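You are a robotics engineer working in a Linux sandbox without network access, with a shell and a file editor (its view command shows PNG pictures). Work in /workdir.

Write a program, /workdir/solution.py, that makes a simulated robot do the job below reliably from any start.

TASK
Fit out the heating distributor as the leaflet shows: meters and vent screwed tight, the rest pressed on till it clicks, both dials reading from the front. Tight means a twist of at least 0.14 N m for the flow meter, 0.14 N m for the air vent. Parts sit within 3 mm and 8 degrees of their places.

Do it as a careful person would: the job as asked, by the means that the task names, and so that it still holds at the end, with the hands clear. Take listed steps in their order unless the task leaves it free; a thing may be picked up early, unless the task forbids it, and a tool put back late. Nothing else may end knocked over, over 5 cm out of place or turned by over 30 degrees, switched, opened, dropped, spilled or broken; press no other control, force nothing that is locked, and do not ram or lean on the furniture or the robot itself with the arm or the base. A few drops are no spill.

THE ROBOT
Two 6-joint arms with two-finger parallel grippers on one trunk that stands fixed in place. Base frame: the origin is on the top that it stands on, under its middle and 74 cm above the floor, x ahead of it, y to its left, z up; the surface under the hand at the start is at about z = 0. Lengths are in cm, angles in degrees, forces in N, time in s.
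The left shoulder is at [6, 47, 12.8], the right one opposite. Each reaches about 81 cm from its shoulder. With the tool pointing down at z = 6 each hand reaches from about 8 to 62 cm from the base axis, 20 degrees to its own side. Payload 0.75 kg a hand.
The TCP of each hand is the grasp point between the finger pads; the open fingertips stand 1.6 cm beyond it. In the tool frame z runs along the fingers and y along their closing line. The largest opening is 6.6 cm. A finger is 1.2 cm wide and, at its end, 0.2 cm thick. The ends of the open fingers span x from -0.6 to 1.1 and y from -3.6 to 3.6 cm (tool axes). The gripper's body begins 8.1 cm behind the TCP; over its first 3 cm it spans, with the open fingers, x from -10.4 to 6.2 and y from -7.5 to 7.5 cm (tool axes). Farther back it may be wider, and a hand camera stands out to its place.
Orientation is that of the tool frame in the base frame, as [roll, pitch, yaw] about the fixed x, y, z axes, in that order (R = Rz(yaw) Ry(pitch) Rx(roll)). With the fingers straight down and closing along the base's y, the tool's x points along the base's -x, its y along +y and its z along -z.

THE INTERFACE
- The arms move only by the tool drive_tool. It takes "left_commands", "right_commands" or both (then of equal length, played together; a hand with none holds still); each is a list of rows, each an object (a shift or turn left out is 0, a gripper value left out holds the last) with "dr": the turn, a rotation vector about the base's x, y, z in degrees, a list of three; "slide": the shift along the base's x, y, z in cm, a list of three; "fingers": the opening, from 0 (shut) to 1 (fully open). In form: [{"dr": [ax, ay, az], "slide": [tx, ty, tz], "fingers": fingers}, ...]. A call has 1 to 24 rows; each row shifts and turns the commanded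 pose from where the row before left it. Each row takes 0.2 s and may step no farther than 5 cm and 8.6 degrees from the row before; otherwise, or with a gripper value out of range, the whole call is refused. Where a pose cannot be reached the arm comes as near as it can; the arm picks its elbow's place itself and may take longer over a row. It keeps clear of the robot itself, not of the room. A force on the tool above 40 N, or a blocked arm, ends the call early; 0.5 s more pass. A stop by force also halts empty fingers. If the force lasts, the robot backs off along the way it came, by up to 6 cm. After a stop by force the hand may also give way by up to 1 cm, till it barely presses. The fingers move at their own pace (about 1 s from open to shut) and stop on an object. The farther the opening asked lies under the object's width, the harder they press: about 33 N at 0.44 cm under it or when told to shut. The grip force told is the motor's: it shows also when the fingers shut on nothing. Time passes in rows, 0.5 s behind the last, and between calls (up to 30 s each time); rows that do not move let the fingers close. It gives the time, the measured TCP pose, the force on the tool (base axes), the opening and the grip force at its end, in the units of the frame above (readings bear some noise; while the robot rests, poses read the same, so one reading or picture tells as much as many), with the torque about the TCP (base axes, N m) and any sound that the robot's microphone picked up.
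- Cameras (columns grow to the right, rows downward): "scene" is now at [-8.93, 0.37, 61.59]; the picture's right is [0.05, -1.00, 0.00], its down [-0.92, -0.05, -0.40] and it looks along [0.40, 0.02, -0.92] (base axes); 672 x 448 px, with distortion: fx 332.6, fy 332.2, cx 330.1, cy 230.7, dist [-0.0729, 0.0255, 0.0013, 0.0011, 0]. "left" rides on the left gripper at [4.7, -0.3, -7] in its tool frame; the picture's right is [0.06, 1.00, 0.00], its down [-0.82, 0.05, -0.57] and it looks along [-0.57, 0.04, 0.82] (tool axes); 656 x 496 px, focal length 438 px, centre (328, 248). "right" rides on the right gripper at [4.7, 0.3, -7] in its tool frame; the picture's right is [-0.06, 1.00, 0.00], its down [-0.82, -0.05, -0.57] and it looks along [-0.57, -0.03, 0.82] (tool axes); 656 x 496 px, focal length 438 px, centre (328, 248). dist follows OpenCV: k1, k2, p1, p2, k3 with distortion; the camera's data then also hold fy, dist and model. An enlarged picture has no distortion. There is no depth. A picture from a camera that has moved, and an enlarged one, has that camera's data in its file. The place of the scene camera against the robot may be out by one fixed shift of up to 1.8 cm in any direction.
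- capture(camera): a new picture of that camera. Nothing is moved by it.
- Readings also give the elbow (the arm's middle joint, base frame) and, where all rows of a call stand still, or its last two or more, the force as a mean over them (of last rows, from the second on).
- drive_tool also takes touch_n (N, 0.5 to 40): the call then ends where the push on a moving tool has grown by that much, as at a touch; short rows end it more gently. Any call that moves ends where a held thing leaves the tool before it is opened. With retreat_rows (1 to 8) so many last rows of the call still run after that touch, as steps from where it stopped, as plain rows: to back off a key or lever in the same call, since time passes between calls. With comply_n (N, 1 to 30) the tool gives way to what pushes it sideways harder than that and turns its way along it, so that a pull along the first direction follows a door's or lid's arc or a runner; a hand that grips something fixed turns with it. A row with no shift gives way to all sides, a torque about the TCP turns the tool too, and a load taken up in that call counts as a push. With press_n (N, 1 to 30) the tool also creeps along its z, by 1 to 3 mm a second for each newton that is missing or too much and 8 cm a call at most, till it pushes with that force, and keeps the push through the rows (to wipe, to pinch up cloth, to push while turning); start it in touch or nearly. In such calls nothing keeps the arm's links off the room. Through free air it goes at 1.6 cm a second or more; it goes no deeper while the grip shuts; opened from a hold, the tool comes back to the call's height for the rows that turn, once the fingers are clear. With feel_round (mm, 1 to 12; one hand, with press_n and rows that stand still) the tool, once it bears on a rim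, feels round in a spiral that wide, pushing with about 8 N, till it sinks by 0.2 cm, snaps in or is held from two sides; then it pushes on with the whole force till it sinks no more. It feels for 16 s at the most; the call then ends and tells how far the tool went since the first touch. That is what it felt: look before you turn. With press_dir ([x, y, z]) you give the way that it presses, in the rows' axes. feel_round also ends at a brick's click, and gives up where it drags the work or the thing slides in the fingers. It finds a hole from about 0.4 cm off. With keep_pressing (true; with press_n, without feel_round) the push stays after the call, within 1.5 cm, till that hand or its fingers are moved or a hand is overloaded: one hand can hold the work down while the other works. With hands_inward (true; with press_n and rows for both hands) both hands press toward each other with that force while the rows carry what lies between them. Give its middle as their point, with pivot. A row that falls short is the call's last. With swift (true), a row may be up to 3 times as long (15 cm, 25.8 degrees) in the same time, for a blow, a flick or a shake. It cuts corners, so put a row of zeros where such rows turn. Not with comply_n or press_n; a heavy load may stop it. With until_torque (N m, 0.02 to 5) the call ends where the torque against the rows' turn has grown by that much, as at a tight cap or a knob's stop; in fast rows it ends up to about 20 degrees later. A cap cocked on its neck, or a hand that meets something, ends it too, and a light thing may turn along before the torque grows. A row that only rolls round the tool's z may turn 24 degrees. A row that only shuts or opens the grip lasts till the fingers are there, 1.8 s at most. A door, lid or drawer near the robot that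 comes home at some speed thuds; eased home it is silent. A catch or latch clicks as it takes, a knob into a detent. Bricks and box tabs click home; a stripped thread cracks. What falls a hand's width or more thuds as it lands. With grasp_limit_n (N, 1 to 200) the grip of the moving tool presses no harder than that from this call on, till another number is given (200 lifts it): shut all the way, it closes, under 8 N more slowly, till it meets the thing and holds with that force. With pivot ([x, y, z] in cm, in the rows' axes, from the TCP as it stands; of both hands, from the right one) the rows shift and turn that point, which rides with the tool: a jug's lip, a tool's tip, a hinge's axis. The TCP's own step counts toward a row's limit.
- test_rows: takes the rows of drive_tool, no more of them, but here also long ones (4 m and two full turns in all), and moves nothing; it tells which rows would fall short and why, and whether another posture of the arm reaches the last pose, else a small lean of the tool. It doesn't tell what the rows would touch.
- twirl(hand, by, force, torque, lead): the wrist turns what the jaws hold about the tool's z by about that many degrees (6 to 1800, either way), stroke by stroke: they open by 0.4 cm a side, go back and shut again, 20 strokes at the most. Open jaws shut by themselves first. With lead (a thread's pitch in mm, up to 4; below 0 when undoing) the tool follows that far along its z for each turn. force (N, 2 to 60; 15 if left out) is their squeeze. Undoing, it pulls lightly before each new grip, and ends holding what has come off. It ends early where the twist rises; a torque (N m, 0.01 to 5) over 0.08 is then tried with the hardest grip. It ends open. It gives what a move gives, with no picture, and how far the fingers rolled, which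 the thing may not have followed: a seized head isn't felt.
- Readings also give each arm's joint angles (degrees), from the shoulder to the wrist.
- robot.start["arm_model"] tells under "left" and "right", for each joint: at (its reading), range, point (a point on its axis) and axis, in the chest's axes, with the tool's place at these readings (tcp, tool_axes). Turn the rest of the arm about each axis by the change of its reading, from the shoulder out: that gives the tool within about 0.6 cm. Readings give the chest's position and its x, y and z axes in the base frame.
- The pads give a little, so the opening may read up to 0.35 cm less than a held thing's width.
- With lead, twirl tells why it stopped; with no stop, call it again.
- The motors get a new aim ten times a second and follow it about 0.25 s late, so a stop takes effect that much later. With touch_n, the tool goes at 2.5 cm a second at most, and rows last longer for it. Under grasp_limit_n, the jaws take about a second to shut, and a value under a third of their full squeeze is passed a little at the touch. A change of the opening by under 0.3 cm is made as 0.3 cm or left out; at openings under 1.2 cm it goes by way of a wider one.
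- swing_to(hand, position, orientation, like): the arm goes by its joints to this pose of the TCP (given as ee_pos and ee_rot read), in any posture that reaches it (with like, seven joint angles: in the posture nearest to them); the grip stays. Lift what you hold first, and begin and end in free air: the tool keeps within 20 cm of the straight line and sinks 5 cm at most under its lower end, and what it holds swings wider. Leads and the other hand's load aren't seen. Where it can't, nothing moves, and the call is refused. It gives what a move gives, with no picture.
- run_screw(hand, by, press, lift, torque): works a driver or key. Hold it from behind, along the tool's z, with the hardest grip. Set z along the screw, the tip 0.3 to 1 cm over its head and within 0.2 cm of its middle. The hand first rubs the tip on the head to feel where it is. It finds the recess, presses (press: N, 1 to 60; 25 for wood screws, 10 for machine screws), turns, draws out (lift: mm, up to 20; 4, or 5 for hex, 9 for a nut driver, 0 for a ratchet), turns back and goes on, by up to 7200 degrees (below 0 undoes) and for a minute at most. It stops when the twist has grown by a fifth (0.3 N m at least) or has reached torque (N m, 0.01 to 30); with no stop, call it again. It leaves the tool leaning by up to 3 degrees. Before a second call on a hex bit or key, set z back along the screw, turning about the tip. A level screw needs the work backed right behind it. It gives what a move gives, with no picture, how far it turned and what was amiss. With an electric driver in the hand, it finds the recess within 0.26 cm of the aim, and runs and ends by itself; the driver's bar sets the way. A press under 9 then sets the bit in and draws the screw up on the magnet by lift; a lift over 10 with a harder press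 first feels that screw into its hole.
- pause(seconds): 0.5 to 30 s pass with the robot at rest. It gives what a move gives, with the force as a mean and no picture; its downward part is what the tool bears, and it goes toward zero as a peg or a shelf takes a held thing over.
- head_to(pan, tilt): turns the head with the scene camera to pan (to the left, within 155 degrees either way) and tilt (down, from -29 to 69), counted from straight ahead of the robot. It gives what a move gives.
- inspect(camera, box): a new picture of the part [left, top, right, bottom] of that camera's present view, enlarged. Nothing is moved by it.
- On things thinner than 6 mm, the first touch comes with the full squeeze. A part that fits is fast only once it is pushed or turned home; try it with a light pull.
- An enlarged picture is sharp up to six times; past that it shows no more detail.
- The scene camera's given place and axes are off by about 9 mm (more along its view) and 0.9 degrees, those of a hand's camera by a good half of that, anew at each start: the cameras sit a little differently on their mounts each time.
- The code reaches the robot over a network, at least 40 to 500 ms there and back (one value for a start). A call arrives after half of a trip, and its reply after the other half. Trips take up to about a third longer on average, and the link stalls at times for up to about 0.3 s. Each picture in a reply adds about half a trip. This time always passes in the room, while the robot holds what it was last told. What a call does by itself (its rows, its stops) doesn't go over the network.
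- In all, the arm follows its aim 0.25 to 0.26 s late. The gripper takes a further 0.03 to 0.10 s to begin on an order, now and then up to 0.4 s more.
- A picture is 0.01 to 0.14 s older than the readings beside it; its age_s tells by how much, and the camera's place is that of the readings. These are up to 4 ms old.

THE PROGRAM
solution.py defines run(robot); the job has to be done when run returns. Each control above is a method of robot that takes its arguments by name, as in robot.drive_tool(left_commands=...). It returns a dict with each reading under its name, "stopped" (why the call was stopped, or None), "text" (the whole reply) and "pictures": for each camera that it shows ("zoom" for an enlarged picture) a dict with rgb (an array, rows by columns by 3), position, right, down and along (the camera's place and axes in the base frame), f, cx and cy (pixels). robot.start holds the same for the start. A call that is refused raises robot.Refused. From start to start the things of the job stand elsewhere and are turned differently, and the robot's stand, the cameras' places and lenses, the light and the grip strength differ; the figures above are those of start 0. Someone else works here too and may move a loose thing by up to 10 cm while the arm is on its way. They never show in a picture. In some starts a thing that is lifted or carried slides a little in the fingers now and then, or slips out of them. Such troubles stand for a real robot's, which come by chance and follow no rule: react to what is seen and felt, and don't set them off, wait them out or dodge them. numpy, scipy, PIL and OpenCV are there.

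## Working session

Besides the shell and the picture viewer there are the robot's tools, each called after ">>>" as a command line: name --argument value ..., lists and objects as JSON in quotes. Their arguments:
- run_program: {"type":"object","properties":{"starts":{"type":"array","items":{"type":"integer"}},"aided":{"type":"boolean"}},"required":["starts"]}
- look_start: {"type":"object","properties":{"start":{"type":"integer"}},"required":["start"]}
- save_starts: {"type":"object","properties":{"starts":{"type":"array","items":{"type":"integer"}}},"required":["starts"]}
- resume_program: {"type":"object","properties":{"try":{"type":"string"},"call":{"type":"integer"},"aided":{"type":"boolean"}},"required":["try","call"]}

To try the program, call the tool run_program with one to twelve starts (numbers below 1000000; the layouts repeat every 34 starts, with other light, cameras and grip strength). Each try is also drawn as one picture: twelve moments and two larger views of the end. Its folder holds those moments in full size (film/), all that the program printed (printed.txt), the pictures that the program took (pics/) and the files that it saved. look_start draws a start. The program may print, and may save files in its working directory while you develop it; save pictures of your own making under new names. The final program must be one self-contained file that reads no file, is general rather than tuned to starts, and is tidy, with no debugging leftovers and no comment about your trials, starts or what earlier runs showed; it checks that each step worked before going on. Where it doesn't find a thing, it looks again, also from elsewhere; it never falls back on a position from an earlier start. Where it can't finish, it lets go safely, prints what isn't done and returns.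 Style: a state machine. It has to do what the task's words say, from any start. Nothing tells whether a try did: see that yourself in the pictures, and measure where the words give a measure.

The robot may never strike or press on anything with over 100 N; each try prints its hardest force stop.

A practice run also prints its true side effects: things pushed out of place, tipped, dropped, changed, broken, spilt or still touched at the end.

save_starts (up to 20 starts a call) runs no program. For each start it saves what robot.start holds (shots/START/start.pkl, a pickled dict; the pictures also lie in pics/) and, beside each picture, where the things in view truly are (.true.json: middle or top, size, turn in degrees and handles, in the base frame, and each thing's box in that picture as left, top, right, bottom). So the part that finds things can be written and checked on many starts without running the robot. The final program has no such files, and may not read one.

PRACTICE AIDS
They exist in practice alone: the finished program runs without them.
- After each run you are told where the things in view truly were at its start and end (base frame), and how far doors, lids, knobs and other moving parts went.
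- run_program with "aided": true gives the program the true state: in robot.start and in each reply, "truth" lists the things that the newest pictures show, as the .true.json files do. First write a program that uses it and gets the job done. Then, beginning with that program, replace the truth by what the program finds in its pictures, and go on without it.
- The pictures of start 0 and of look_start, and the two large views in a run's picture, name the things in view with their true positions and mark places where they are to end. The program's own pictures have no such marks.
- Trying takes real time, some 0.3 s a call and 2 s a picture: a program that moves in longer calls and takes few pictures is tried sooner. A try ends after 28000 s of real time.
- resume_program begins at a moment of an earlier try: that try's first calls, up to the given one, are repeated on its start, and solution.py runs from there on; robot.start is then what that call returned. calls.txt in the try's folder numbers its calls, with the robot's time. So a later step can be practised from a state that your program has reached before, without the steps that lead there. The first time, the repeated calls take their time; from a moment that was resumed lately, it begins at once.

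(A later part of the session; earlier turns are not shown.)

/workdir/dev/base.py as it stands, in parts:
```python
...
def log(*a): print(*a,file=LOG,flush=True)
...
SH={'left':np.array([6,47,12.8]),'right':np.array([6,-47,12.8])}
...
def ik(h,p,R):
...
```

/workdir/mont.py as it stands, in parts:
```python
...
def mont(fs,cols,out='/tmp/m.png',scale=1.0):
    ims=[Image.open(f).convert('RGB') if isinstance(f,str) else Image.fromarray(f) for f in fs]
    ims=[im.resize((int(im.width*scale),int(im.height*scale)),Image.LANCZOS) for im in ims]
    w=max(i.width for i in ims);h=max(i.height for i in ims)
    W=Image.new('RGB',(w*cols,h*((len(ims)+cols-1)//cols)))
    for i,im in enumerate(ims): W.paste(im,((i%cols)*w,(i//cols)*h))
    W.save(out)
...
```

View /tmp/m.png

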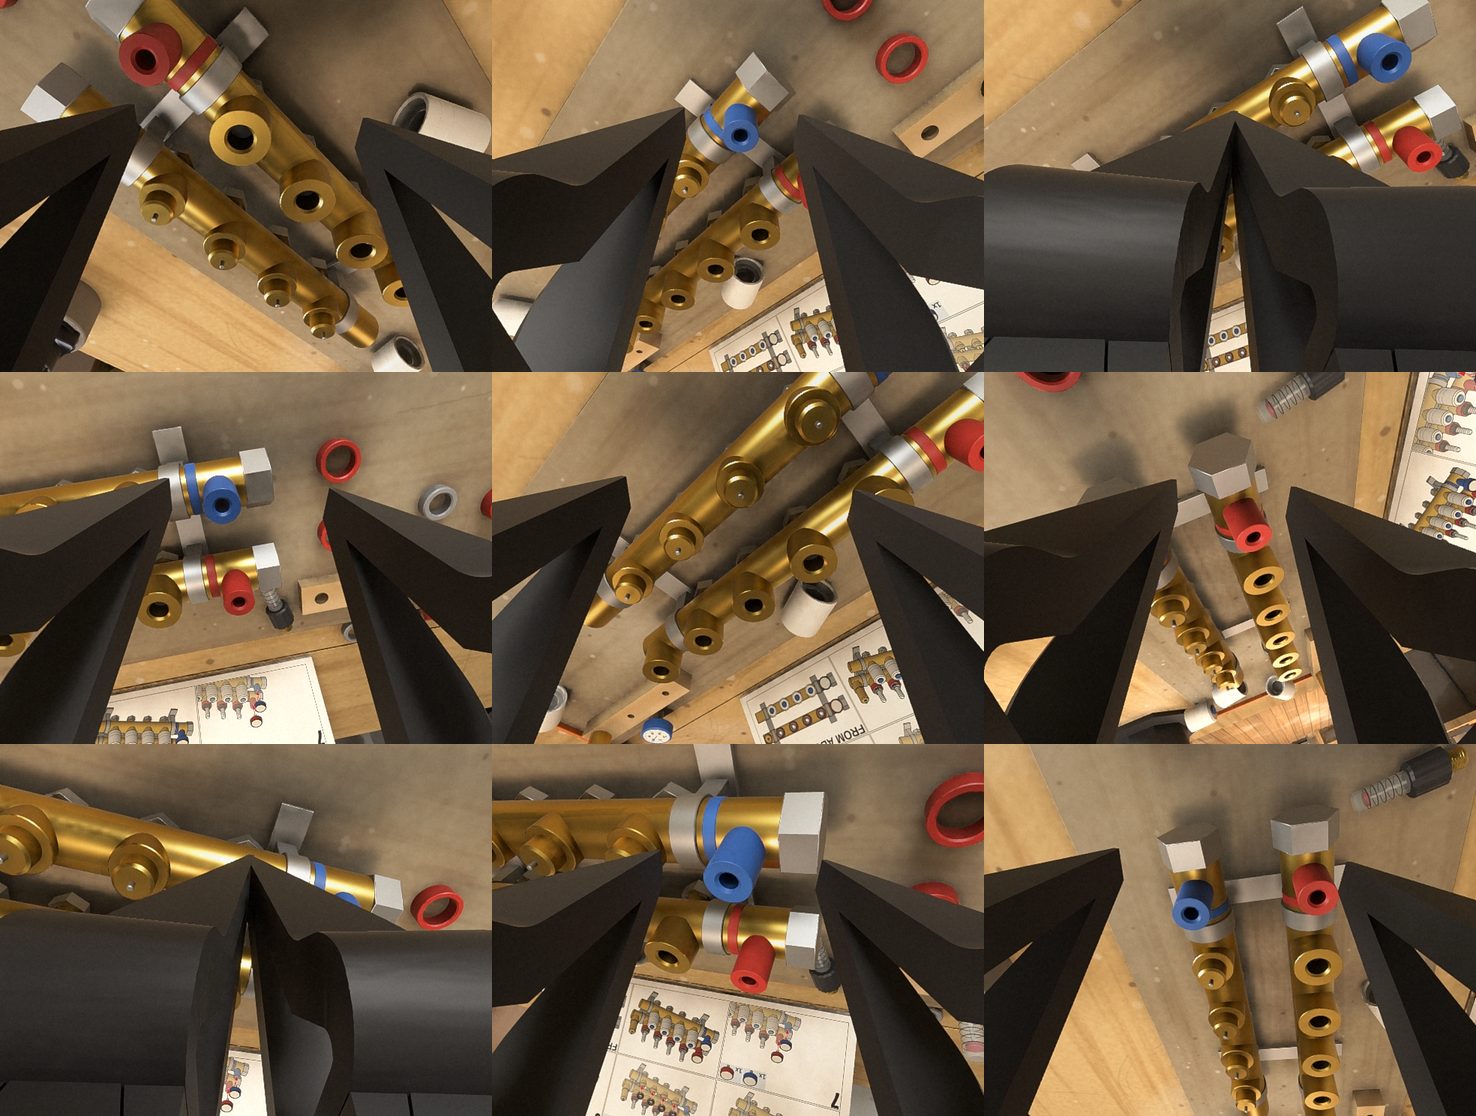

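```bash
cd /workdir; cat > /tmp/t.py <<'E'
import pickle,json,glob,numpy as np
from PIL import Image
np.set_printoptions(precision=2,suppress=True)
fs=sorted(glob.glob('runs/004_start1/pics/*zoom.json'))
def bp(c,u,v,z):
    d=np.array(c['along'])+np.array(c['right'])*(u-c['cx'])/c['f']+np.array(c['down'])*(v-c['cy'])/c['f']
    P=np.array(c['position']); return P+d*(z-P[2])/d[2]
a,b=[json.load(open(f)) for f in fs[:2]]
for n,c,u,v,z in [('red',a,245,84,9.8),('blue',a,215,246,9.8),('p1',a,407,95,9),('p2',a,558,95,9),('p2',b,43,94,9),('p3',b,193,94,9),('p4',b,346,94,9),('p5',b,496,94,9),('v1',a,384,255,9.5),('v2',a,546,255,9.5),('v3',b,192,255,9.5),('v4',b,353,255,9.5),('p1l',a,363,95,9),('p1r',a,453,95,9),('redl',a,215,84,9.8),('redr',a,276,84,9.8)]:
    print(n,bp(c,u,v,z))
for s in (0,2,3):
    d=pickle.load(open(f'runs/007_start{s}/data.pkl','rb'))
    for p in d['pics'][0],d['pics'][30]:
        C=np.array([p['right'],p['down'],p['along']])
        print({k:v for k,v in p.items() if k in('f','cx','cy','fy','dist')},p['rgb'].shape,p['tR'].T@(p['position']-p['tp']),(C@p['tR']).round(3).tolist())
E
python3 /tmp/t.py; python3 -c "
from PIL import Image
import glob
fs=sorted(glob.glob('runs/007_start2/pics/*left.png'))
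a=Image.open(fs[8]).crop((60,0,500,330)).resize((880,660),Image.LANCZOS)
b=Image.open(fs[5]).crop((150,0,590,330)).resize((880,660),Image.LANCZOS)
W=Image.new('RGB',(1760,660));W.paste(a,(0,0));W.paste(b,(880,0));W.save('/tmp/m.png')"
```

```text
red [34.89 17.73  9.8 ]
blue [28.1  17.77  9.8 ]
p1 [35.03 12.22  9.  ]
p2 [35.03  6.9   9.  ]
p2 [34.97  6.88  9.  ]
p3 [34.97  1.65  9.  ]
p4 [34.97 -3.68  9.  ]
p5 [34.96 -8.91  9.  ]
v1 [27.94 12.24  9.5 ]
v2 [27.93  6.88  9.5 ]
v3 [27.9   1.59  9.5 ]
v4 [27.9  -3.68  9.5 ]
p1l [35.04 13.77  9.  ]
p1r [35.03 10.6   9.  ]
redl [34.89 18.78  9.8 ]
redr [34.89 16.65  9.8 ]
{'f': 437.7, 'cx': 328.0, 'cy': 248.0} (496, 656, 3) [ 4.73 -0.26 -7.03] [[0.059, 0.998, 0.0], [-0.818, 0.048, -0.573], [-0.572, 0.033, 0.82]]
{'f': 437.7, 'cx': 328.0, 'cy': 248.0} (496, 656, 3) [ 4.73  0.19 -6.97] [[-0.06, 0.998, -0.0], [-0.816, -0.049, -0.576], [-0.575, -0.035, 0.817]]
{'f': 437.7, 'cx': 328.0, 'cy': 248.0} (496, 656, 3) [ 4.74 -0.25 -7.02] [[0.059, 0.998, 0.001], [-0.817, 0.048, -0.575], [-0.574, 0.033, 0.818]]
{'f': 437.7, 'cx': 328.0, 'cy': 248.0} (496, 656, 3) [ 4.83  0.37 -6.98] [[-0.06, 0.998, -0.001], [-0.816, -0.05, -0.576], [-0.575, -0.034, 0.817]]
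{'f': 437.7, 'cx': 328.0, 'cy': 248.0} (496, 656, 3) [ 4.71 -0.3  -7.04] [[0.06, 0.998, -0.001], [-0.817, 0.049, -0.575], [-0.574, 0.035, 0.818]]
{'f': 437.7, 'cx': 328.0, 'cy': 248.0} (496, 656, 3) [ 4.66  0.24 -6.98] [[-0.061, 0.998, 0.001], [-0.817, -0.049, -0.575], [-0.574, -0.035, 0.818]]
```

View /tmp/m.png

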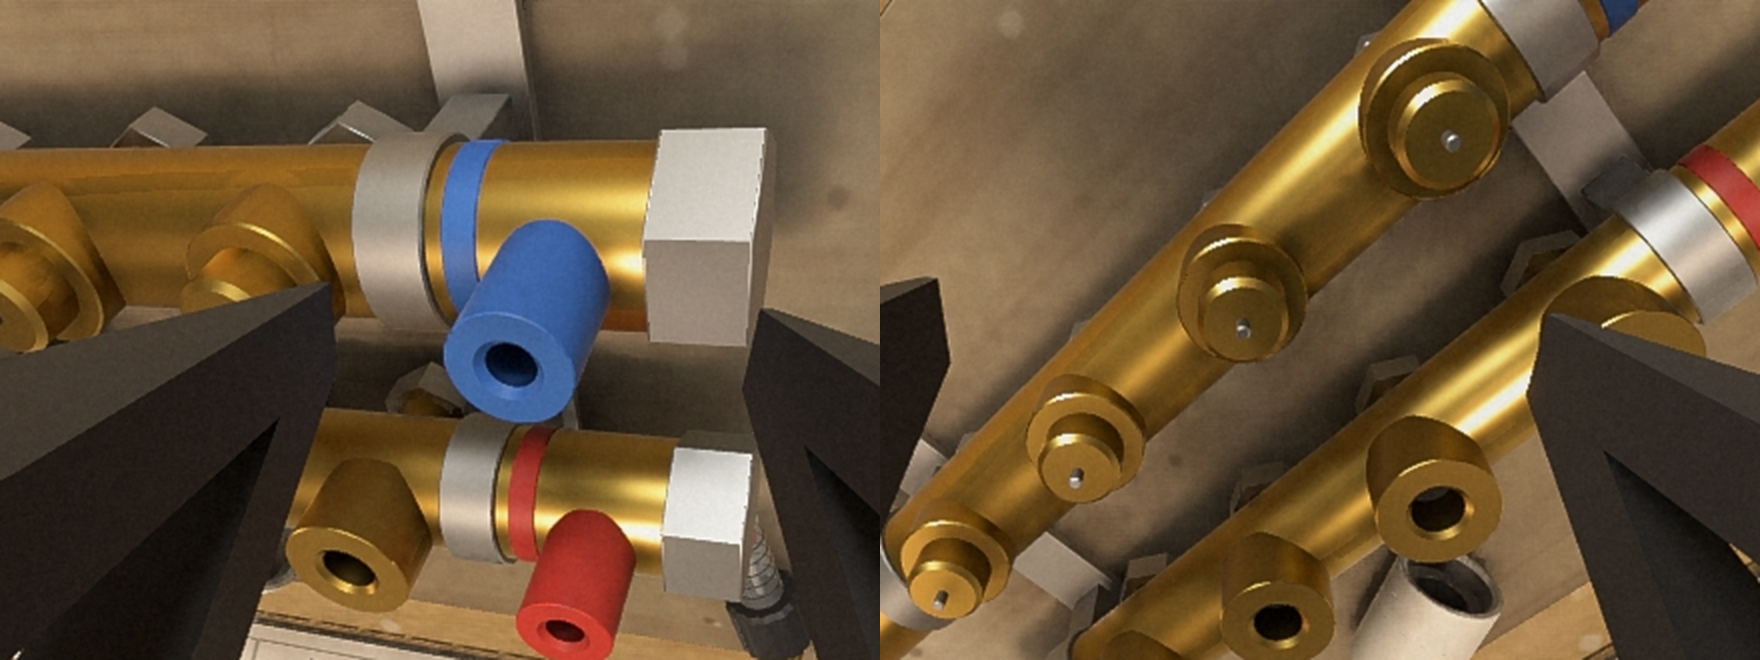

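```bash
cd /workdir; mkdir -p src; cat > src/a_geometry.py <<'E'
import cv2
import numpy as np
from scipy.spatial.transform import Rotation

# ---------------------------------------------------------------- geometry
# Lengths are in cm and angles in degrees. A pose is a 4 x 4 matrix.

X, Y, Z = np.eye(3)


def unit(v):
    v = np.asarray(v, float)
    return v / np.maximum(np.linalg.norm(v, axis=-1, keepdims=True), 1e-12)


def turn(vector):
    return Rotation.from_rotvec(np.asarray(vector, float), degrees=True).as_matrix()


def turn_of(matrix):
    return Rotation.from_matrix(matrix).as_rotvec(degrees=True)


def turn_between(a, b):
    """The shortest turn that takes direction a to direction b."""
    axis = np.cross(a, b)
    if np.linalg.norm(axis) < 1e-9:
        axis = np.cross(a, X if abs(a[0]) < 0.9 else Y)
    return turn(unit(axis) * angle(a, b))


def angle(a, b):
    return np.degrees(np.arccos(np.clip(np.sum(unit(a) * unit(b), -1), -1, 1)))


def bearing(v):
    return np.degrees(np.arctan2(v[1], v[0]))


def wrap(degrees):
    return (degrees + 180) % 360 - 180


def pose(position=(0, 0, 0), axes=np.eye(3)):
    result = np.eye(4)
    result[:3, :3], result[:3, 3] = axes, position
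    return result


def inverse(frame):
    return pose(-frame[:3, :3].T @ frame[:3, 3], frame[:3, :3].T)


def place(frame, points):
    return np.asarray(points, float) @ frame[:3, :3].T + frame[:3, 3]


def shifted(frame, shift):
    return pose(frame[:3, 3] + shift, frame[:3, :3])


def nudged(frame, twist):
    """The pose shifted by twist[:3] and turned about its own origin by twist[3:]."""
    return pose(frame[:3, 3] + twist[:3], turn(twist[3:]) @ frame[:3, :3])


def twist_to(frame, goal):
    return np.r_[goal[:3, 3] - frame[:3, 3], turn_of(goal[:3, :3] @ frame[:3, :3].T)]


def along_axis(position, axis):
    return pose(position, turn_between(Z, unit(axis)))


class Lathe:
    """A solid made of turned pieces, each (origin, axis, [(radius, height), ...])."""

    def __init__(self, pieces, spacing=0.22, counts=None):
        bands, points, tangents = [], [], []
        self.counts = []
        for origin, axis, profile in pieces:
            frame = along_axis(origin, axis)
            for (r0, h0), (r1, h1) in zip(profile, profile[1:]):
                bands.append([*origin, *frame[:3, 2], r0, h0, r1, h1 + 1e-3 * (h0 == h1)])
            for radius, height in dict.fromkeys(profile):
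                if radius > 0:
                    count = max(6, int(2 * np.pi * radius / spacing))
                    a = np.linspace(0, 2 * np.pi, count, endpoint=False)
                    ring = np.c_[np.cos(a), np.sin(a), 0 * a]
                    points.append(place(frame, ring * radius + Z * height))
                    tangents.append(np.cross(Z, ring) @ frame[:3, :3].T)
        self.bands = np.array(bands)
        self.rim_points, self.rim_tangents = np.vstack(points), np.vstack(tangents)
        rise = self.bands[:, 9] - self.bands[:, 7]
        counts = np.round(np.abs(rise) / spacing).astype(int)
        self.limb_band = np.repeat(np.arange(len(bands)), counts)
        self.limb_share = np.concatenate([(np.arange(n) + 0.5) / max(n, 1) for n in counts])

    def edges(self, eye):
        """Points and directions of the rims and outlines, as seen from the eye."""
        band = self.bands[self.limb_band]
        origin, axis, (r0, h0, r1, h1) = band[:, :3], band[:, 3:6], band[:, 6:].T
        height = np.sum((eye - origin) * axis, 1)
        out = eye - origin - height[:, None] * axis
        slope = (r1 - r0) / (h1 - h0)
        cos = (r0 + slope * (height - h0)) / np.maximum(np.linalg.norm(out, axis=1), 1e-6)
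        keep = np.abs(cos) < 0.99
        sin = np.sqrt(1 - np.minimum(cos ** 2, 1))
        points, tangents = [self.rim_points], [self.rim_tangents]
        for side in (1, -1):
            spoke = cos[:, None] * unit(out) + side * sin[:, None] * np.cross(axis, unit(out))
            rise = self.limb_share * (h1 - h0)
            points.append((origin + axis * (h0 + rise)[:, None] + spoke * (r0 + slope * rise)[:, None])[keep])
            tangents.append(unit(axis + spoke * slope[:, None])[keep])
        return np.vstack(points), np.vstack(tangents)

    def depth(self, eye, rays):
        """How far each unit ray from the eye goes till it meets the solid, and which band it meets."""
        origin, axis, (r0, h0, r1, h1) = self.bands[:, :3], self.bands[:, 3:6], self.bands[:, 6:].T
        offset = eye - origin
        height = np.sum(offset * axis, 1)
        slope = (r1 - r0) / (h1 - h0)
        radius = r0 + slope * (height - h0)
        climb = rays @ axis.T
        a = 1 - climb ** 2 * (1 + slope ** 2)
        b = rays @ offset.T - climb * (height + slope * radius)
        c = np.sum(offset ** 2, 1) - height ** 2 - radius ** 2
        nearest = np.full(a.shape, np.inf)
        with np.errstate(invalid="ignore", divide="ignore"):
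            root = np.sqrt(b * b - a * c)
            for t in ((-b - root) / a, (-b + root) / a):
                share = (height + t * climb - h0) / (h1 - h0)
                nearest = np.where((share >= 0) & (share <= 1) & (t > 0) & (t < nearest), t, nearest)
        return nearest.min(1), nearest.argmin(1)

    def hides(self, eye, points):
        span = np.linalg.norm(points - eye, axis=1)
        return self.depth(eye, (points - eye) / span[:, None])[0] < span - 0.25


E
cat > dev/trk.py <<'E'
import sys,pickle; sys.path.insert(0,'/workdir/src')
from a_geometry import *
np.set_printoptions(precision=2,suppress=True,linewidth=170)
class View:
    def __init__(s,pic):
        s.pic=pic; s.rgb=pic['rgb']; s.f=pic['f']; s.c=np.array([pic['cx'],pic['cy']])-0.5
        u,_,vt=np.linalg.svd(np.array([pic['right'],pic['down'],pic['along']]).T)
        s.cam=pose(pic['position'],u@vt)
        s.tone=cv2.GaussianBlur(np.log(s.rgb.astype(np.float32)+25),(0,0),0.7)
        s.free=np.ones(s.rgb.shape[:2],bool)
        if pic.get('cam','scene')!='scene':
            g=cv2.GaussianBlur(s.rgb,(0,0),1.5).astype(int); m=(g.max(2)-g.min(2)<22)&(g.max(2)<115)
            m[:120]=0
            m=cv2.morphologyEx(m.astype(np.uint8),cv2.MORPH_OPEN,np.ones((15,15)))
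            s.free=cv2.dilate(m,np.ones((15,15)))==0
    def px(s,P):
        return P[:,:2]/np.maximum(P[:,2:],1e-3)*s.f+s.c
    def usable(s,uv,m=4):
        h,w=s.free.shape; ok=(uv[:,0]>m)&(uv[:,0]<w-1-m)&(uv[:,1]>m)&(uv[:,1]<h-1-m)
        i=np.round(uv[ok]).astype(int); ok[ok]=s.free[i[:,1],i[:,0]]
        return ok
def visible(v,shape,T):
    eye=inverse(T)[:3,3]
    P,D=shape.edges(eye); Q=place(T,P)
    ok=v.usable(v.px(Q))&(Q[:,2]>1)
    idx=np.flatnonzero(ok); idx=idx[~shape.hides(eye,P[idx])]
    return P[idx],D[idx],idx
def proj(v,T,P,D):
    Q=place(T,P); uv=v.px(Q); t=unit(v.px(Q+1e-3*D@T[:3,:3].T)-uv)
    return Q,uv,np.c_[-t[:,1],t[:,0]]
def strength(v,uv,n,R):
    o=np.arange(-R-1,R+2,dtype=np.float32); t=np.c_[n[:,1],-n[:,0]]
    acc=0
    for k in (-1.5,0,1.5):
        g=(uv+k*t)[:,None]+o[None,:,None]*n[:,None]
        acc=acc+cv2.remap(v.tone,g.astype(np.float32),None,cv2.INTER_LINEAR,borderMode=cv2.BORDER_REPLICATE)
    return np.linalg.norm(acc[:,2:]-acc[:,:-2],axis=2)/6
def peaks(v,uv,n,R):
    g=strength(v,uv,n,R+1); a,b,c=g[:,:-2],g[:,1:-1],g[:,2:]
    top=(b>=a)&(b>c)
    off=np.arange(-R,R+1)+np.where(top,0.5*(a-c)/np.minimum(a-2*b+c,-1e-9),0)
    return off,np.where(top,b**2/(b**2+0.06**2),0)
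def jac(v,T,Q,n):
    g=np.c_[n,-(n*Q[:,:2]).sum(1)/Q[:,2]]*(v.f/Q[:,2:])
    return np.c_[g,np.radians(np.cross(Q-Q.mean(0),g))]
def move(T,c,d): return pose(c+d[:3],turn(d[3:]))@pose(-c)@T
def refine(v,shape,T,sigmas=(4,3,2,1.4,1,0.8),prior=(1,1,1,5,5,5)):
    for k,sg in enumerate(sigmas):
        if k%2==0: P,D,idx=visible(v,shape,T)
        if len(P)<20: return T,0,0,None
        Q,uv,n=proj(v,T,P,D); off,w=peaks(v,uv,n,int(2.5*sg+2)); J=jac(v,T,Q,n); d=np.zeros(6)
        for it in range(6):
            e=w*np.exp(-0.5*((off-(J@d)[:,None])/sg)**2); tot=e.sum(1); tgt=(e*off).sum(1)/(tot+1e-9); W=tot/(tot+0.3)
            H=(J.T*W)@J/sg**2/8+np.diag(1/np.array(prior,float)**2)
            d=np.linalg.solve(H,(J.T*W)@tgt/sg**2/8)
        T=move(T,Q.mean(0),d)
    return T,np.minimum(tot,1).mean(),len(P),H
def search(v,shape,T,R=50,spins=(-4,-2,0,2,4),scales=(0.96,1,1.04),top=4):
    g=cv2.pyrDown(v.tone); gx=cv2.Sobel(g,-1,1,0)/8; gy=cv2.Sobel(g,-1,0,1)/8
    a=(gx*gx-gy*gy).sum(2); b=(2*gx*gy).sum(2); m=np.hypot(a,b)+0.06**2
    F=cv2.GaussianBlur(np.dstack([a/m,b/m])*v.free[::2,::2,None],(0,0),1.0).astype(np.float32)
    r=R//2; F=np.pad(F,((r+30,r+30),(r+30,r+30),(0,0)))
    P,D,_=visible(v,shape,T); res=[]
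    if len(P)<20: return []
    c=place(T,P).mean(0)
    for sp in spins:
        for sc in scales:
            T1=move(T,c,np.r_[c*(sc-1),unit(c)*sp]); Q,uv,n=proj(v,T1,P,D)
            K=np.zeros((F.shape[0]-2*r,F.shape[1]-2*r,2),np.float32); i=np.round(uv/2).astype(int)+30
            i=np.clip(i,0,[K.shape[1]-1,K.shape[0]-1])
            np.add.at(K,(i[:,1],i[:,0]),np.c_[n[:,0]**2-n[:,1]**2,2*n[:,0]*n[:,1]])
            S=cv2.matchTemplate(F,K,cv2.TM_CCORR); _,best,_,loc=cv2.minMaxLoc(S)
            s=(np.array(loc)-r)*2.0; u=v.px(c[None])[0]
            Rr=turn_between(unit(np.r_[(u-v.c)/v.f,1]),unit(np.r_[(u+s-v.c)/v.f,1]))
            res.append((best/len(P),pose((0,0,0),Rr)@T1))
    res.sort(key=lambda x:-x[0]); return res[:top]
def draw(v,shape,T,scale=1,img=None,col=(0,255,0)):
    P,D,_=visible(v,shape,T); uv=v.px(place(T,P))
    if img is None: img=cv2.resize(v.rgb,None,fx=scale,fy=scale,interpolation=cv2.INTER_CUBIC)
    for u in (uv+0.5)*scale-0.5: cv2.circle(img,(int(u[0]*16),int(u[1]*16)),12,col,-1,cv2.LINE_AA,4)
    return img
DP=dict(sx=-12.1,p1=-6.7,pitch=5.2,p5=14.1,by=3.4,bz=5.8,br=1.6,bend=15.9,hexx=-13.9,boss_r=1.55,boss_z=8.8,hole=0.6,cham=0.8,sock_r=1.05,shole=0.35,scham=0.5,
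  val_r=1.45,val_z=7.9,stem_r=0.95,stem_z=9.0,stem_c=0.15,c1=-9.0,c2=11.4,cw=0.65,cr=1.8,b0=-10.6,b1=-10.0)
def dist_pieces(p):
    L=[]; bz=p['bz']
    for y in (p['by'],-p['by']):
        o=(0,y,bz)
        L.append((o,X,[(p['br'],p['hexx']),(p['br'],p['b0']),(p['br'],p['b1']),(p['br'],p['bend']),(0,p['bend'])]))
        for c in (p['c1'],p['c2']): L.append((o,X,[(0,c-p['cw']),(p['cr'],c-p['cw']),(p['cr'],c+p['cw']),(0,c+p['cw'])]))
        L.append(((p['sx'],y,0),Z,[(p['sock_r'],bz),(p['sock_r'],9.8),(p['scham'],9.8),(p['shole'],9.8-p['scham']+p['shole']),(0,9.79-p['scham']+p['shole'])]))
    for x in [p['p1']+i*p['pitch'] for i in range(4)]+[p['p5']]:
        z=p['boss_z']; L.append(((x,p['by'],0),Z,[(p['boss_r'],bz),(p['boss_r'],z),(p['cham'],z),(p['hole'],z-p['cham']+p['hole']),(0,z-0.01-p['cham']+p['hole'])]))
    for i in range(4):
        z=p['stem_z'];r=p['stem_r'];c=p['stem_c']
        L.append(((p['p1']+i*p['pitch'],-p['by'],0),Z,[(p['val_r'],bz),(p['val_r'],p['val_z']),(r,p['val_z']),(r,z-c),(r-c,z),(0,z)]))
    return L
E
cat > /tmp/t.py <<'E'
import sys; sys.path[:0]=['/workdir/dev','/workdir']
from trk import *; from mont import mont; import time
S=Lathe(dist_pieces(DP))
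d=pickle.load(open('runs/007_start2/data.pkl','rb')); D=pose([*d['D']['centre'][:2],0],turn(Z*d['D']['yaw']))
ims=[]
for i in (0,4,7,8,28,53):
    v=View(d['pics'][i]); T0=inverse(v.cam)@D; t=time.time()
    c=[refine(v,S,T) for _,T in search(v,S,T0,70)]; T,sc,n,H=max(c,key=lambda x:x[1])
    print(i,sc,n,twist_to(v.cam,D@inverse(T)),time.time()-t)
    ims.append(draw(v,S,T))
mont(ims,3,scale=0.9)
E
python3 /tmp/t.py
```

```text
0 0.5350284663225362 1221 [-0.56 -0.38 -0.65  0.85  0.77  2.49] 0.27630114555358887
4 0.5608668146755629 1471 [ 0.71 -0.53 -0.61  1.23 -0.4   2.37] 0.28659772872924805
7 0.33852192074968795 916 [ 1.29 -0.29 -0.05 -1.64  1.94  0.93] 0.2269423007965088
8 0.5370602236571499 1617 [ 0.03 -1.21 -0.54  1.26  0.59  2.2 ] 0.30938243865966797
28 0.48004943240415 492 [ 0.51  0.52 -1.   -0.61  1.03 -4.38] 0.18646883964538574
53 0.5827736147643877 1914 [ 3.09 -1.52 -2.4  -1.19  0.06 -0.13] 0.3169863224029541
```

View /tmp/m.png

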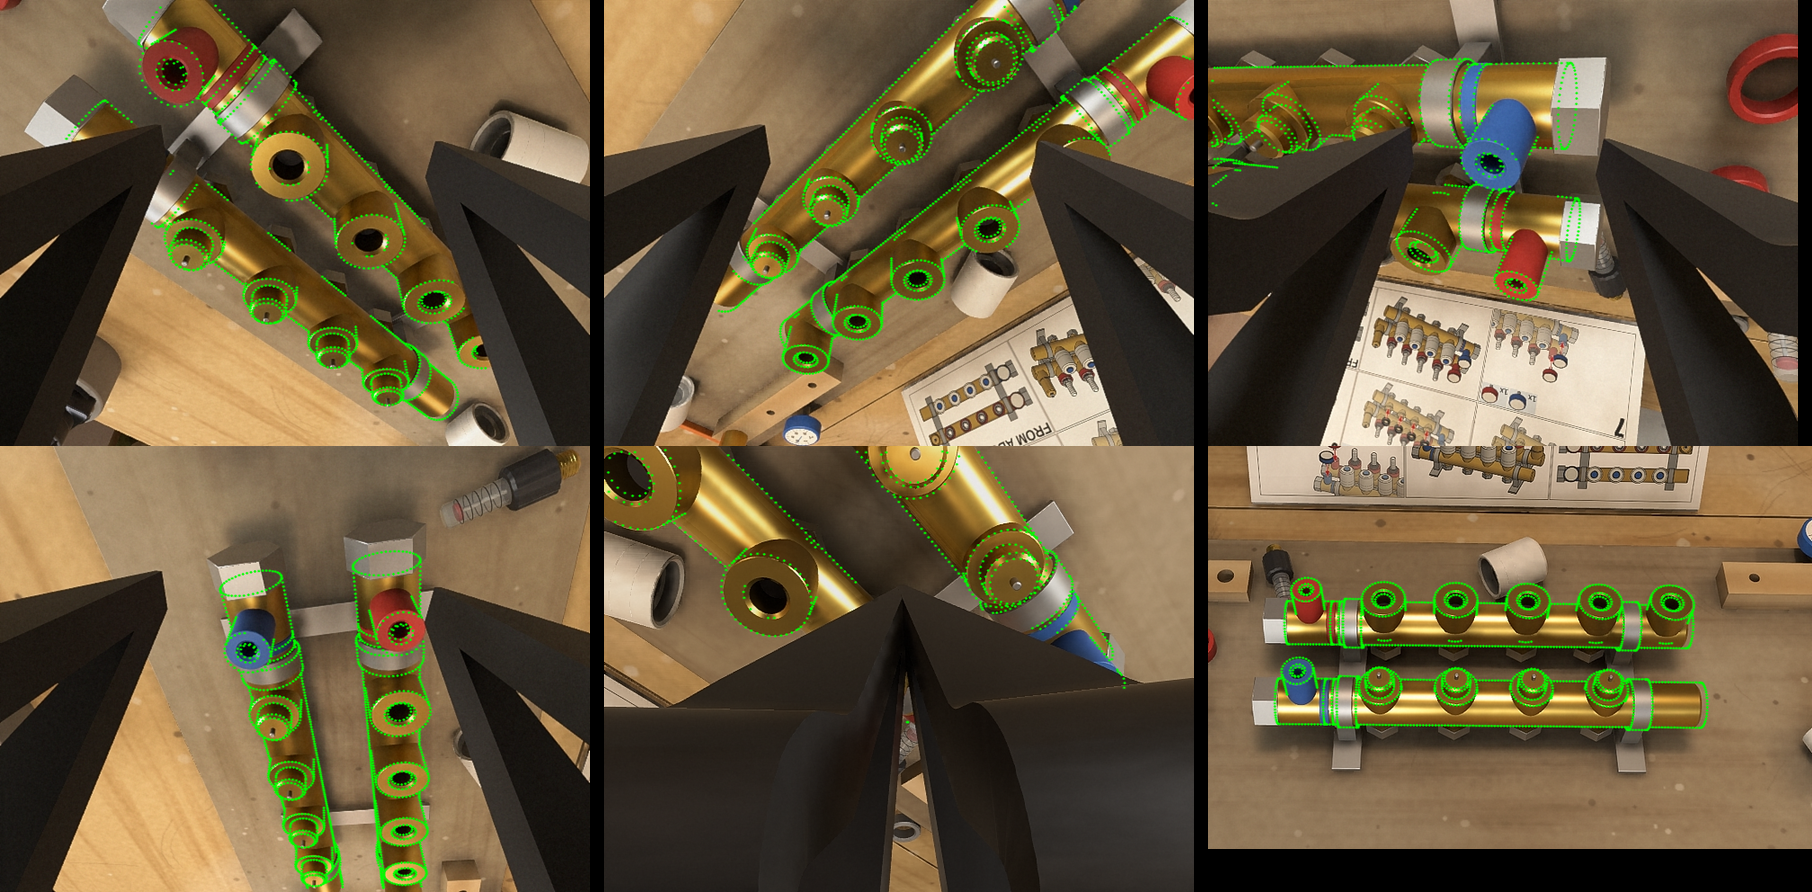

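```bash
cd /workdir; cat >> dev/trk.py <<'E'
def bundle(make,p,free,items,sigmas,reg=1.0):
    """items: list of [view,T]; refines dims p[free] and poses"""
    for sg in sigmas:
        S=Lathe(make(p)); Ss=[Lathe(make({**p,k:p[k]+1e-7})) for k in free]
        A=np.eye(len(free))*reg; b=np.zeros(len(free)); scs=[]
        for it in items:
            v=it[0]; T,sc,n,H=refine(v,S,it[1],(sg,sg)); it[1]=T; scs.append(sc)
            if n<100: continue
            P,D,idx=visible(v,S,T); Q,uv,nn=proj(v,T,P,D); off,w=peaks(v,uv,nn,int(2.5*sg+2)); J=jac(v,T,Q,nn)
            e=w*np.exp(-0.5*(off/sg)**2); tot=e.sum(1); tgt=(e*off).sum(1)/(tot+1e-9); W=tot/(tot+0.3)
            eye=inverse(T)[:3,3]; n0=len(S.edges(eye)[0]); K=[]
            for s2 in Ss:
                P2=s2.edges(eye)[0]
                K.append(((v.px(place(T,P2[idx]))-uv)*nn).sum(1)/1e-7 if len(P2)==n0 else np.zeros(len(idx)))
            K=np.clip(np.array(K).T,-500,500)
            H=(J.T*W)@J+np.eye(6)*1e-1; C=(K.T*W)@J
            A+=(K.T*W)@K-C@np.linalg.solve(H,C.T); b+=(K.T*W)@tgt-C@np.linalg.solve(H,(J.T*W)@tgt)
        d=np.linalg.solve(A,b)
        for k,x in zip(free,d): p[k]+=1.3*x
    return np.mean(scs)
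E
cat > /tmp/t.py <<'E'
import sys; sys.path[:0]=['/workdir/dev','/workdir']
from trk import *; from mont import mont; import time
p=dict(DP); p.update(boss_r=1.5,boss_z=8.5,bz=5.81,br=1.55,hexx=-13.6,val_r=1.4,sock_r=1.01,bend=15.6,val_z=7.8)
p={k:v+1e-4*i for i,(k,v) in enumerate(p.items())}; p['pitch']=5.2;p['p1']=-6.7
free=[k for k in p if k not in('pitch','p1')]
data={s:pickle.load(open(f'runs/007_start{s}/data.pkl','rb')) for s in (0,2,3)}
for rnd in range(2):
    S=Lathe(dist_pieces(p)); items=[]
    for s,d in data.items():
        D=pose([*d['D']['centre'][:2],0],turn(Z*d['D']['yaw']))
        for i,pic in enumerate(d['pics']):
            if i==52 or (rnd==0 and s!=2): continue
            v=View(pic); T0=inverse(v.cam)@D
            c=[refine(v,S,T) for _,T in search(v,S,T0,80,spins=(-6,-4,-2,0,2,4,6))]
            if not c: continue
            T,sc,n,H=max(c,key=lambda x:x[1])
            if sc>0.42+0.1*rnd and n>600: items.append([v,T,s,i])
    print(len(items))
    for sg in ([3,3,3,2,2,2],[1.4]*4,[1]*4):
        print(bundle(dist_pieces,p,free,items,sg))
    print({k:round(float(x),3) for k,x in p.items()})
pickle.dump((p,[it[1:] for it in items]),open('dev/distfit.pkl','wb'))
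S=Lathe(dist_pieces(p))
mont([draw(it[0],S,it[1],1.3) for it in items if it[2]==2 and it[3] in (0,7)],2)
E
time python3 /tmp/t.py
```

```text
32
0.9026032071393411
0.8430747808930918
0.7620084319854544
{'sx': -12.09, 'p1': -6.7, 'pitch': 5.2, 'p5': 14.008, 'by': 3.405, 'bz': 6.003, 'br': 1.594, 'bend': 15.441, 'hexx': -13.696, 'boss_r': 1.5, 'boss_z': 9.055, 'hole': 0.62, 'cham': 0.658, 'sock_r': 1.034, 'shole': 0.382, 'scham': 0.42, 'val_r': 1.403, 'val_z': 8.148, 'stem_r': 0.939, 'stem_z': 9.155, 'stem_c': -0.007, 'c1': -9.25, 'c2': 11.453, 'cw': 0.639, 'cr': 1.765, 'b0': -10.851, 'b1': -9.924}
114
0.8914324081834547
0.8289073833428192
0.7475902938005154
{'sx': -12.089, 'p1': -6.7, 'pitch': 5.2, 'p5': 14.01, 'by': 3.405, 'bz': 5.996, 'br': 1.594, 'bend': 15.436, 'hexx': -13.693, 'boss_r': 1.5, 'boss_z': 9.055, 'hole': 0.613, 'cham': 0.654, 'sock_r': 1.033, 'shole': 0.38, 'scham': 0.414, 'val_r': 1.4, 'val_z': 8.155, 'stem_r': 0.94, 'stem_z': 9.153, 'stem_c': -0.007, 'c1': -9.253, 'c2': 11.454, 'cw': 0.643, 'cr': 1.768, 'b0': -10.855, 'b1': -9.91}
real	2m2.913s
user	2m41.658s
sys	0m1.130s
```

View /tmp/m.png

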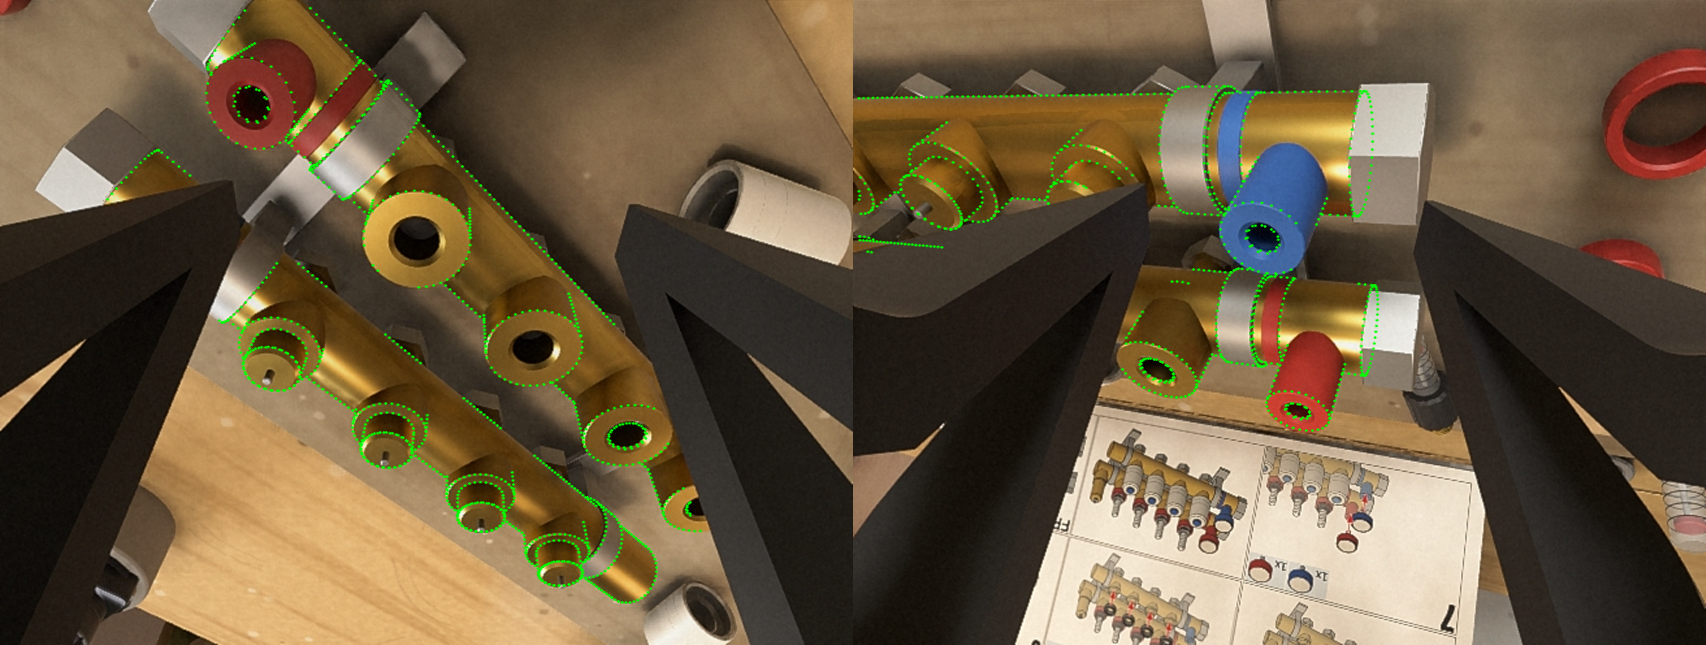

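```bash
cd /workdir; cat > dev/cal.py <<'E'
import sys,os; sys.path[:0]=['/workdir/dev','/workdir']
os.chdir('/tmp')
from trk import *
from base import fk,ik,SH
os.chdir('/workdir')
from scipy.optimize import least_squares
p,items=pickle.load(open('dev/distfit.pkl','rb'))
sets={}
for s in (0,2,3):
    d=pickle.load(open(f'runs/007_start{s}/data.pkl','rb')); D=pose([*d['D']['centre'][:2],0],turn(Z*d['D']['yaw']))
    for T,ss,i in items:
        pic=d['pics'][i]
        if ss!=s or pic['cam']=='scene': continue
        v=View(pic); tp=pose(pic['tp'],pic['tR'])
        sets.setdefault((s,pic['hand']),[]).append(dict(T=T,D=D,tp=tp,cam=v.cam,q=ik(pic['hand'],pic['tp'],pic['tR']),qc=ik(pic['hand'],pic['cp'],pic['cR']),qr=pic['q'],i=i))
pickle.dump(sets,open('dev/calsets.pkl','wb'))
for k in [(2,'left'),(3,'right')]:
    print(k)
    for o in sets[k]:
        m=inverse(o['tp'])@o['cam']
        true=o['D']@inverse(o['T'])@inverse(m)
        e=twist_to(o['tp'],true); R=o['tp'][:3,:3]
        print(o['i'],o['q'].round(0),'mount',m[:3,3],'err',e,'tool',R.T@e[3:],'dq',(o['q']-o['qc']).round(1))
E
python3 dev/cal.py
```

```text
(2, 'left')
0 [-53.  41.  39.  -1. 102.  87.] mount [ 4.74 -0.25 -7.02] err [-0.51 -0.5  -0.3   1.08  0.55  2.37] tool [ 1.16  0.19 -2.39] dq [ 0.4  1.5 -2.6 -0.7  2.7 -0.1]
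1 [-62.   7.  86.  -0.  86.  -9.] mount [ 4.7  -0.28 -7.05] err [ 0.94 -0.95 -0.47  1.18  0.06  2.29] tool [-0.7   0.97 -2.29] dq [ 0.4  1.4 -0.4 -0.8  0.3  0.5]
4 [-68.  35.  44.  -0. 101. -19.] mount [ 4.66 -0.28 -7.03] err [ 0.94 -0.25 -0.38  1.15 -0.12  2.37] tool [-0.83  0.78 -2.38] dq [ 0.2 -0.3  0.8 -0.5 -0.4 -0.5]
5 [-48.  -3. 109.  -2.  51.  65.] mount [ 4.7  -0.24 -6.99] err [-0.05 -1.34 -0.4   0.54  1.54  1.8 ] tool [ 1.24  0.61 -2.  ] dq [ 0.4  1.6 -1.2 -1.3  2.   1.5]
7 [-63.  -1. 110.   1.  49. -51.] mount [ 4.68 -0.31 -7.  ] err [ 1.07 -0.68 -0.2   0.76  0.75  2.02] tool [-1.09  0.32 -1.98] dq [-0.6  0.9  0.   0.6  0.  -1.1]
8 [-53.  13.  81.  -1.  87.  53.] mount [ 4.7  -0.24 -7.04] err [ 0.11 -1.13 -0.37  1.23  0.42  2.17] tool [ 0.73  1.01 -2.21] dq [ 0.4  0.3 -0.7 -1.3  1.8  0.2]
9 [-75.  31.  60.   8.  66. -40.] mount [ 4.64 -0.27 -7.01] err [ 1.14  0.2  -0.13  0.64  0.56  2.26] tool [-1.04  0.52 -2.12] dq [ 0.1 -0.5  1.1 -0.7 -0.2  0.3]
11 [-42.  -6. 115. -18.  51.  73.] mount [ 4.69 -0.25 -7.  ] err [-0.06 -1.47 -0.3   0.65  1.81  1.45] tool [ 1.22  0.55 -2.  ] dq [ 0.4  1.5 -1.2 -0.9  2.3  0.7]
12 [-61.  23.  70.  -0.  87. -43.] mount [ 4.69 -0.3  -7.03] err [ 0.86 -0.41 -0.27  0.98  0.11  2.2 ] tool [-0.9   0.39 -2.21] dq [ 0.1 -0.7  1.  -0.2 -0.6  0.2]
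13 [-66.  24.  70.  -3.  74. -78.] mount [ 4.68 -0.33 -7.04] err [ 1.01  0.16 -0.31  1.02  0.35  2.04] tool [-1.06 -0.34 -2.01] dq [-0.3 -0.6 -0.1  0.6  0.  -0.4]
16 [-47.  12.  77.  -1.  93.  72.] mount [ 4.7  -0.23 -7.01] err [-0.14 -1.24 -0.51  1.23  0.6   2.24] tool [ 1.11  0.7  -2.27] dq [ 0.2  0.8 -1.7 -0.9  2.5  0.1]
17 [-48.  -9. 109.  -7.  69.  34.] mount [ 4.71 -0.24 -7.02] err [ 0.43 -1.44 -0.34  1.06  0.87  1.9 ] tool [ 0.25  1.2  -2.  ] dq [ 0.6  1.3 -1.4 -1.4  1.9  1.1]
19 [-70.  26.  76. -12.  47. -60.] mount [ 4.7  -0.32 -6.98] err [ 1.12  0.36 -0.22  1.08  1.25  1.6 ] tool [-1.15  0.28 -1.97] dq [ 0.1 -0.3  0.5  0.1  0.  -0.1]
20 [-57.  20.  81.  -1.  81.  25.] mount [ 4.7  -0.25 -7.02] err [ 0.36 -0.94 -0.11  1.24  0.27  2.11] tool [ 0.11  1.19 -2.15] dq [ 0.3  2.1 -1.4 -1.5  1.2  0.1]
21 [-66.  13.  89. -10.  54. -36.] mount [ 4.69 -0.29 -6.98] err [ 1.06 -0.25 -0.26  1.11  0.98  1.8 ] tool [-1.01  0.63 -2.01] dq [ 0.2  1.5 -0.2 -0.7  0.2  0.2]
23 [-71.  12.  98.   1.  38. -49.] mount [ 4.67 -0.32 -7.  ] err [ 1.22 -0.17 -0.11  0.67  1.05  1.77] tool [-0.91  0.46 -1.91] dq [ 0.2  1.4 -0.3 -0.3  0.1  0.1]
24 [-60.  37.  51.  -1.  94.  84.] mount [ 4.74 -0.21 -7.03] err [-0.19 -0.32 -0.14  1.1   0.29  2.19] tool [ 1.04  0.33 -2.22] dq [ 0.4  1.5 -2.7 -0.9  3.4 -0.5]
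25 [-54.  18.  72.  -1.  90.  37.] mount [ 4.69 -0.27 -7.03] err [ 0.2  -0.99 -0.43  1.19  0.4   2.21] tool [ 0.41  1.14 -2.23] dq [ 0.5  2.1 -1.4 -1.4  1.6  0.5]
(3, 'right')
26 [63.  2. 95. -1. 84. 61.] mount [ 4.72  0.39 -6.96] err [ 1.37  0.2  -1.14 -1.28 -0.02  2.6 ] tool [ 1.25 -0.01 -2.62] dq [-1.6 -2.   1.6 -1.1  0.8  0.4]
27 [64. 11. 89. -0. 66.  6.] mount [ 4.65  0.32 -6.98] err [ 0.81  0.46 -0.99 -2.31 -0.89  2.66] tool [ 1.31  1.54 -3.02] dq [-1.6 -2.6  3.  -0.1 -0.4  0.5]
29 [69. 13. 88. -4. 62. 49.] mount [ 4.7   0.33 -6.96] err [ 1.29  0.   -0.92 -2.03 -0.69  2.66] tool [ 1.46  0.59 -3.03] dq [-1.6 -0.3  1.9 -0.5  0.2  0.5]
30 [ 40.  10.  79.   1.  91. -68.] mount [ 4.66  0.24 -6.98] err [-0.49  1.17 -1.22 -2.21 -0.18  2.62] tool [-0.53  2.2  -2.58] dq [-2.7 -0.6  0.   1.3  0.8 -0.3]
31 [ 37.   8.  84.   1.  88. -94.] mount [ 4.68  0.24 -7.  ] err [-0.75  1.11 -1.21 -2.04 -0.36  2.64] tool [-1.12  1.75 -2.64] dq [-2.9  1.8 -1.4  1.2  1.8 -0.8]
33 [ 65.  -6. 113.  -7.  54.  80.] mount [ 4.73  0.34 -6.94] err [ 1.42  0.17 -0.86 -1.67 -0.76  2.84] tool [ 0.93 -0.14 -3.25] dq [-2.2 -0.3  0.4 -0.1  1.8  0. ]
34 [66. 28. 61. -1. 91. 49.] mount [ 4.68  0.37 -6.99] err [ 1.09 -0.28 -1.15 -1.65 -0.14  2.46] tool [ 1.59  0.3  -2.49] dq [-1.4 -2.3  3.1 -1.1 -0.7  1.1]
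35 [ 48.  17.  87.   6.  64. -89.] mount [ 4.69  0.25 -6.96] err [-0.7   0.57 -0.93 -2.18 -1.04  2.68] tool [-1.09  1.68 -3.  ] dq [-2.6  1.3 -0.4  2.1  1.7 -1.1]
38 [ 50.  14.  82.   0.  83. -28.] mount [ 4.64  0.28 -6.98] err [ 0.12  0.84 -1.04 -2.24  0.    2.69] tool [ 0.44  2.18 -2.7 ] dq [-2.3 -1.8  1.7  0.2 -0.5 -0.9]
39 [ 49.  14.  81.   2.  64. -93.] mount [ 4.69  0.22 -6.97] err [-0.74  0.5  -1.22 -2.6  -1.31  2.32] tool [-1.24  1.68 -3.08] dq [-2.9 -0.2  0.3  2.8  1.6 -1.9]
42 [59. -1. 97. -1. 85. 61.] mount [ 4.77  0.33 -7.02] err [ 1.31  0.3  -1.15 -1.21  0.29  2.61] tool [ 1.21  0.14 -2.63] dq [-2.4  0.3  0.  -1.2  1.2 -0.3]
43 [73. 18. 75. -4. 74. 44.] mount [ 4.68  0.35 -6.96] err [ 1.37 -0.05 -1.12 -2.07 -0.77  2.49] tool [ 1.6   0.62 -2.85] dq [-1.5 -2.4  3.1 -0.8 -0.2  1.1]
44 [60. 10. 85. -1. 87. 80.] mount [ 4.73  0.34 -6.97] err [ 1.13 -0.16 -1.14 -1.07 -0.03  2.56] tool [ 0.95 -0.47 -2.56] dq [-1.6  0.5  0.5 -1.3  0.8 -0. ]
45 [ 51. -18. 117.  -2.  69.  18.] mount [ 4.68  0.34 -6.98] err [ 1.13  1.18 -1.02 -1.96 -0.16  2.66] tool [ 1.16  1.03 -2.92] dq [-3.  -0.6  0.2 -0.1  0.6 -0.7]
46 [ 60.  32.  53.   0.  95. -23.] mount [ 4.65  0.3  -6.99] err [ 0.18  0.27 -1.15 -2.38 -0.34  2.45] tool [ 0.62  2.32 -2.46] dq [-2.1 -2.5  3.7  0.2 -1.6  0.3]
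47 [ 60.   0. 106.  12.  43.  70.] mount [ 4.75  0.31 -6.95] err [ 1.12 -0.   -1.19 -1.47 -1.26  3.02] tool [ 1.14  0.23 -3.4 ] dq [-2.1 -0.1  0.4 -0.7  2.1  1.1]
50 [ 49.   5.  96.   0.  79. -24.] mount [ 4.66  0.31 -6.95] err [ 0.36  1.03 -0.95 -2.14  0.16  2.77] tool [ 0.51  2.11 -2.75] dq [-2.6 -0.2  0.9  0.3 -0.3 -0.9]
51 [ 21. -22. 133.  28.  43. -92.] mount [ 4.67  0.3  -6.93] err [-0.13  2.04 -0.61 -2.56 -0.62  2.67] tool [-1.08  1.43 -3.3 ] dq [-5.3  0.9 -1.2  4.1  3.9 -4.9]
```

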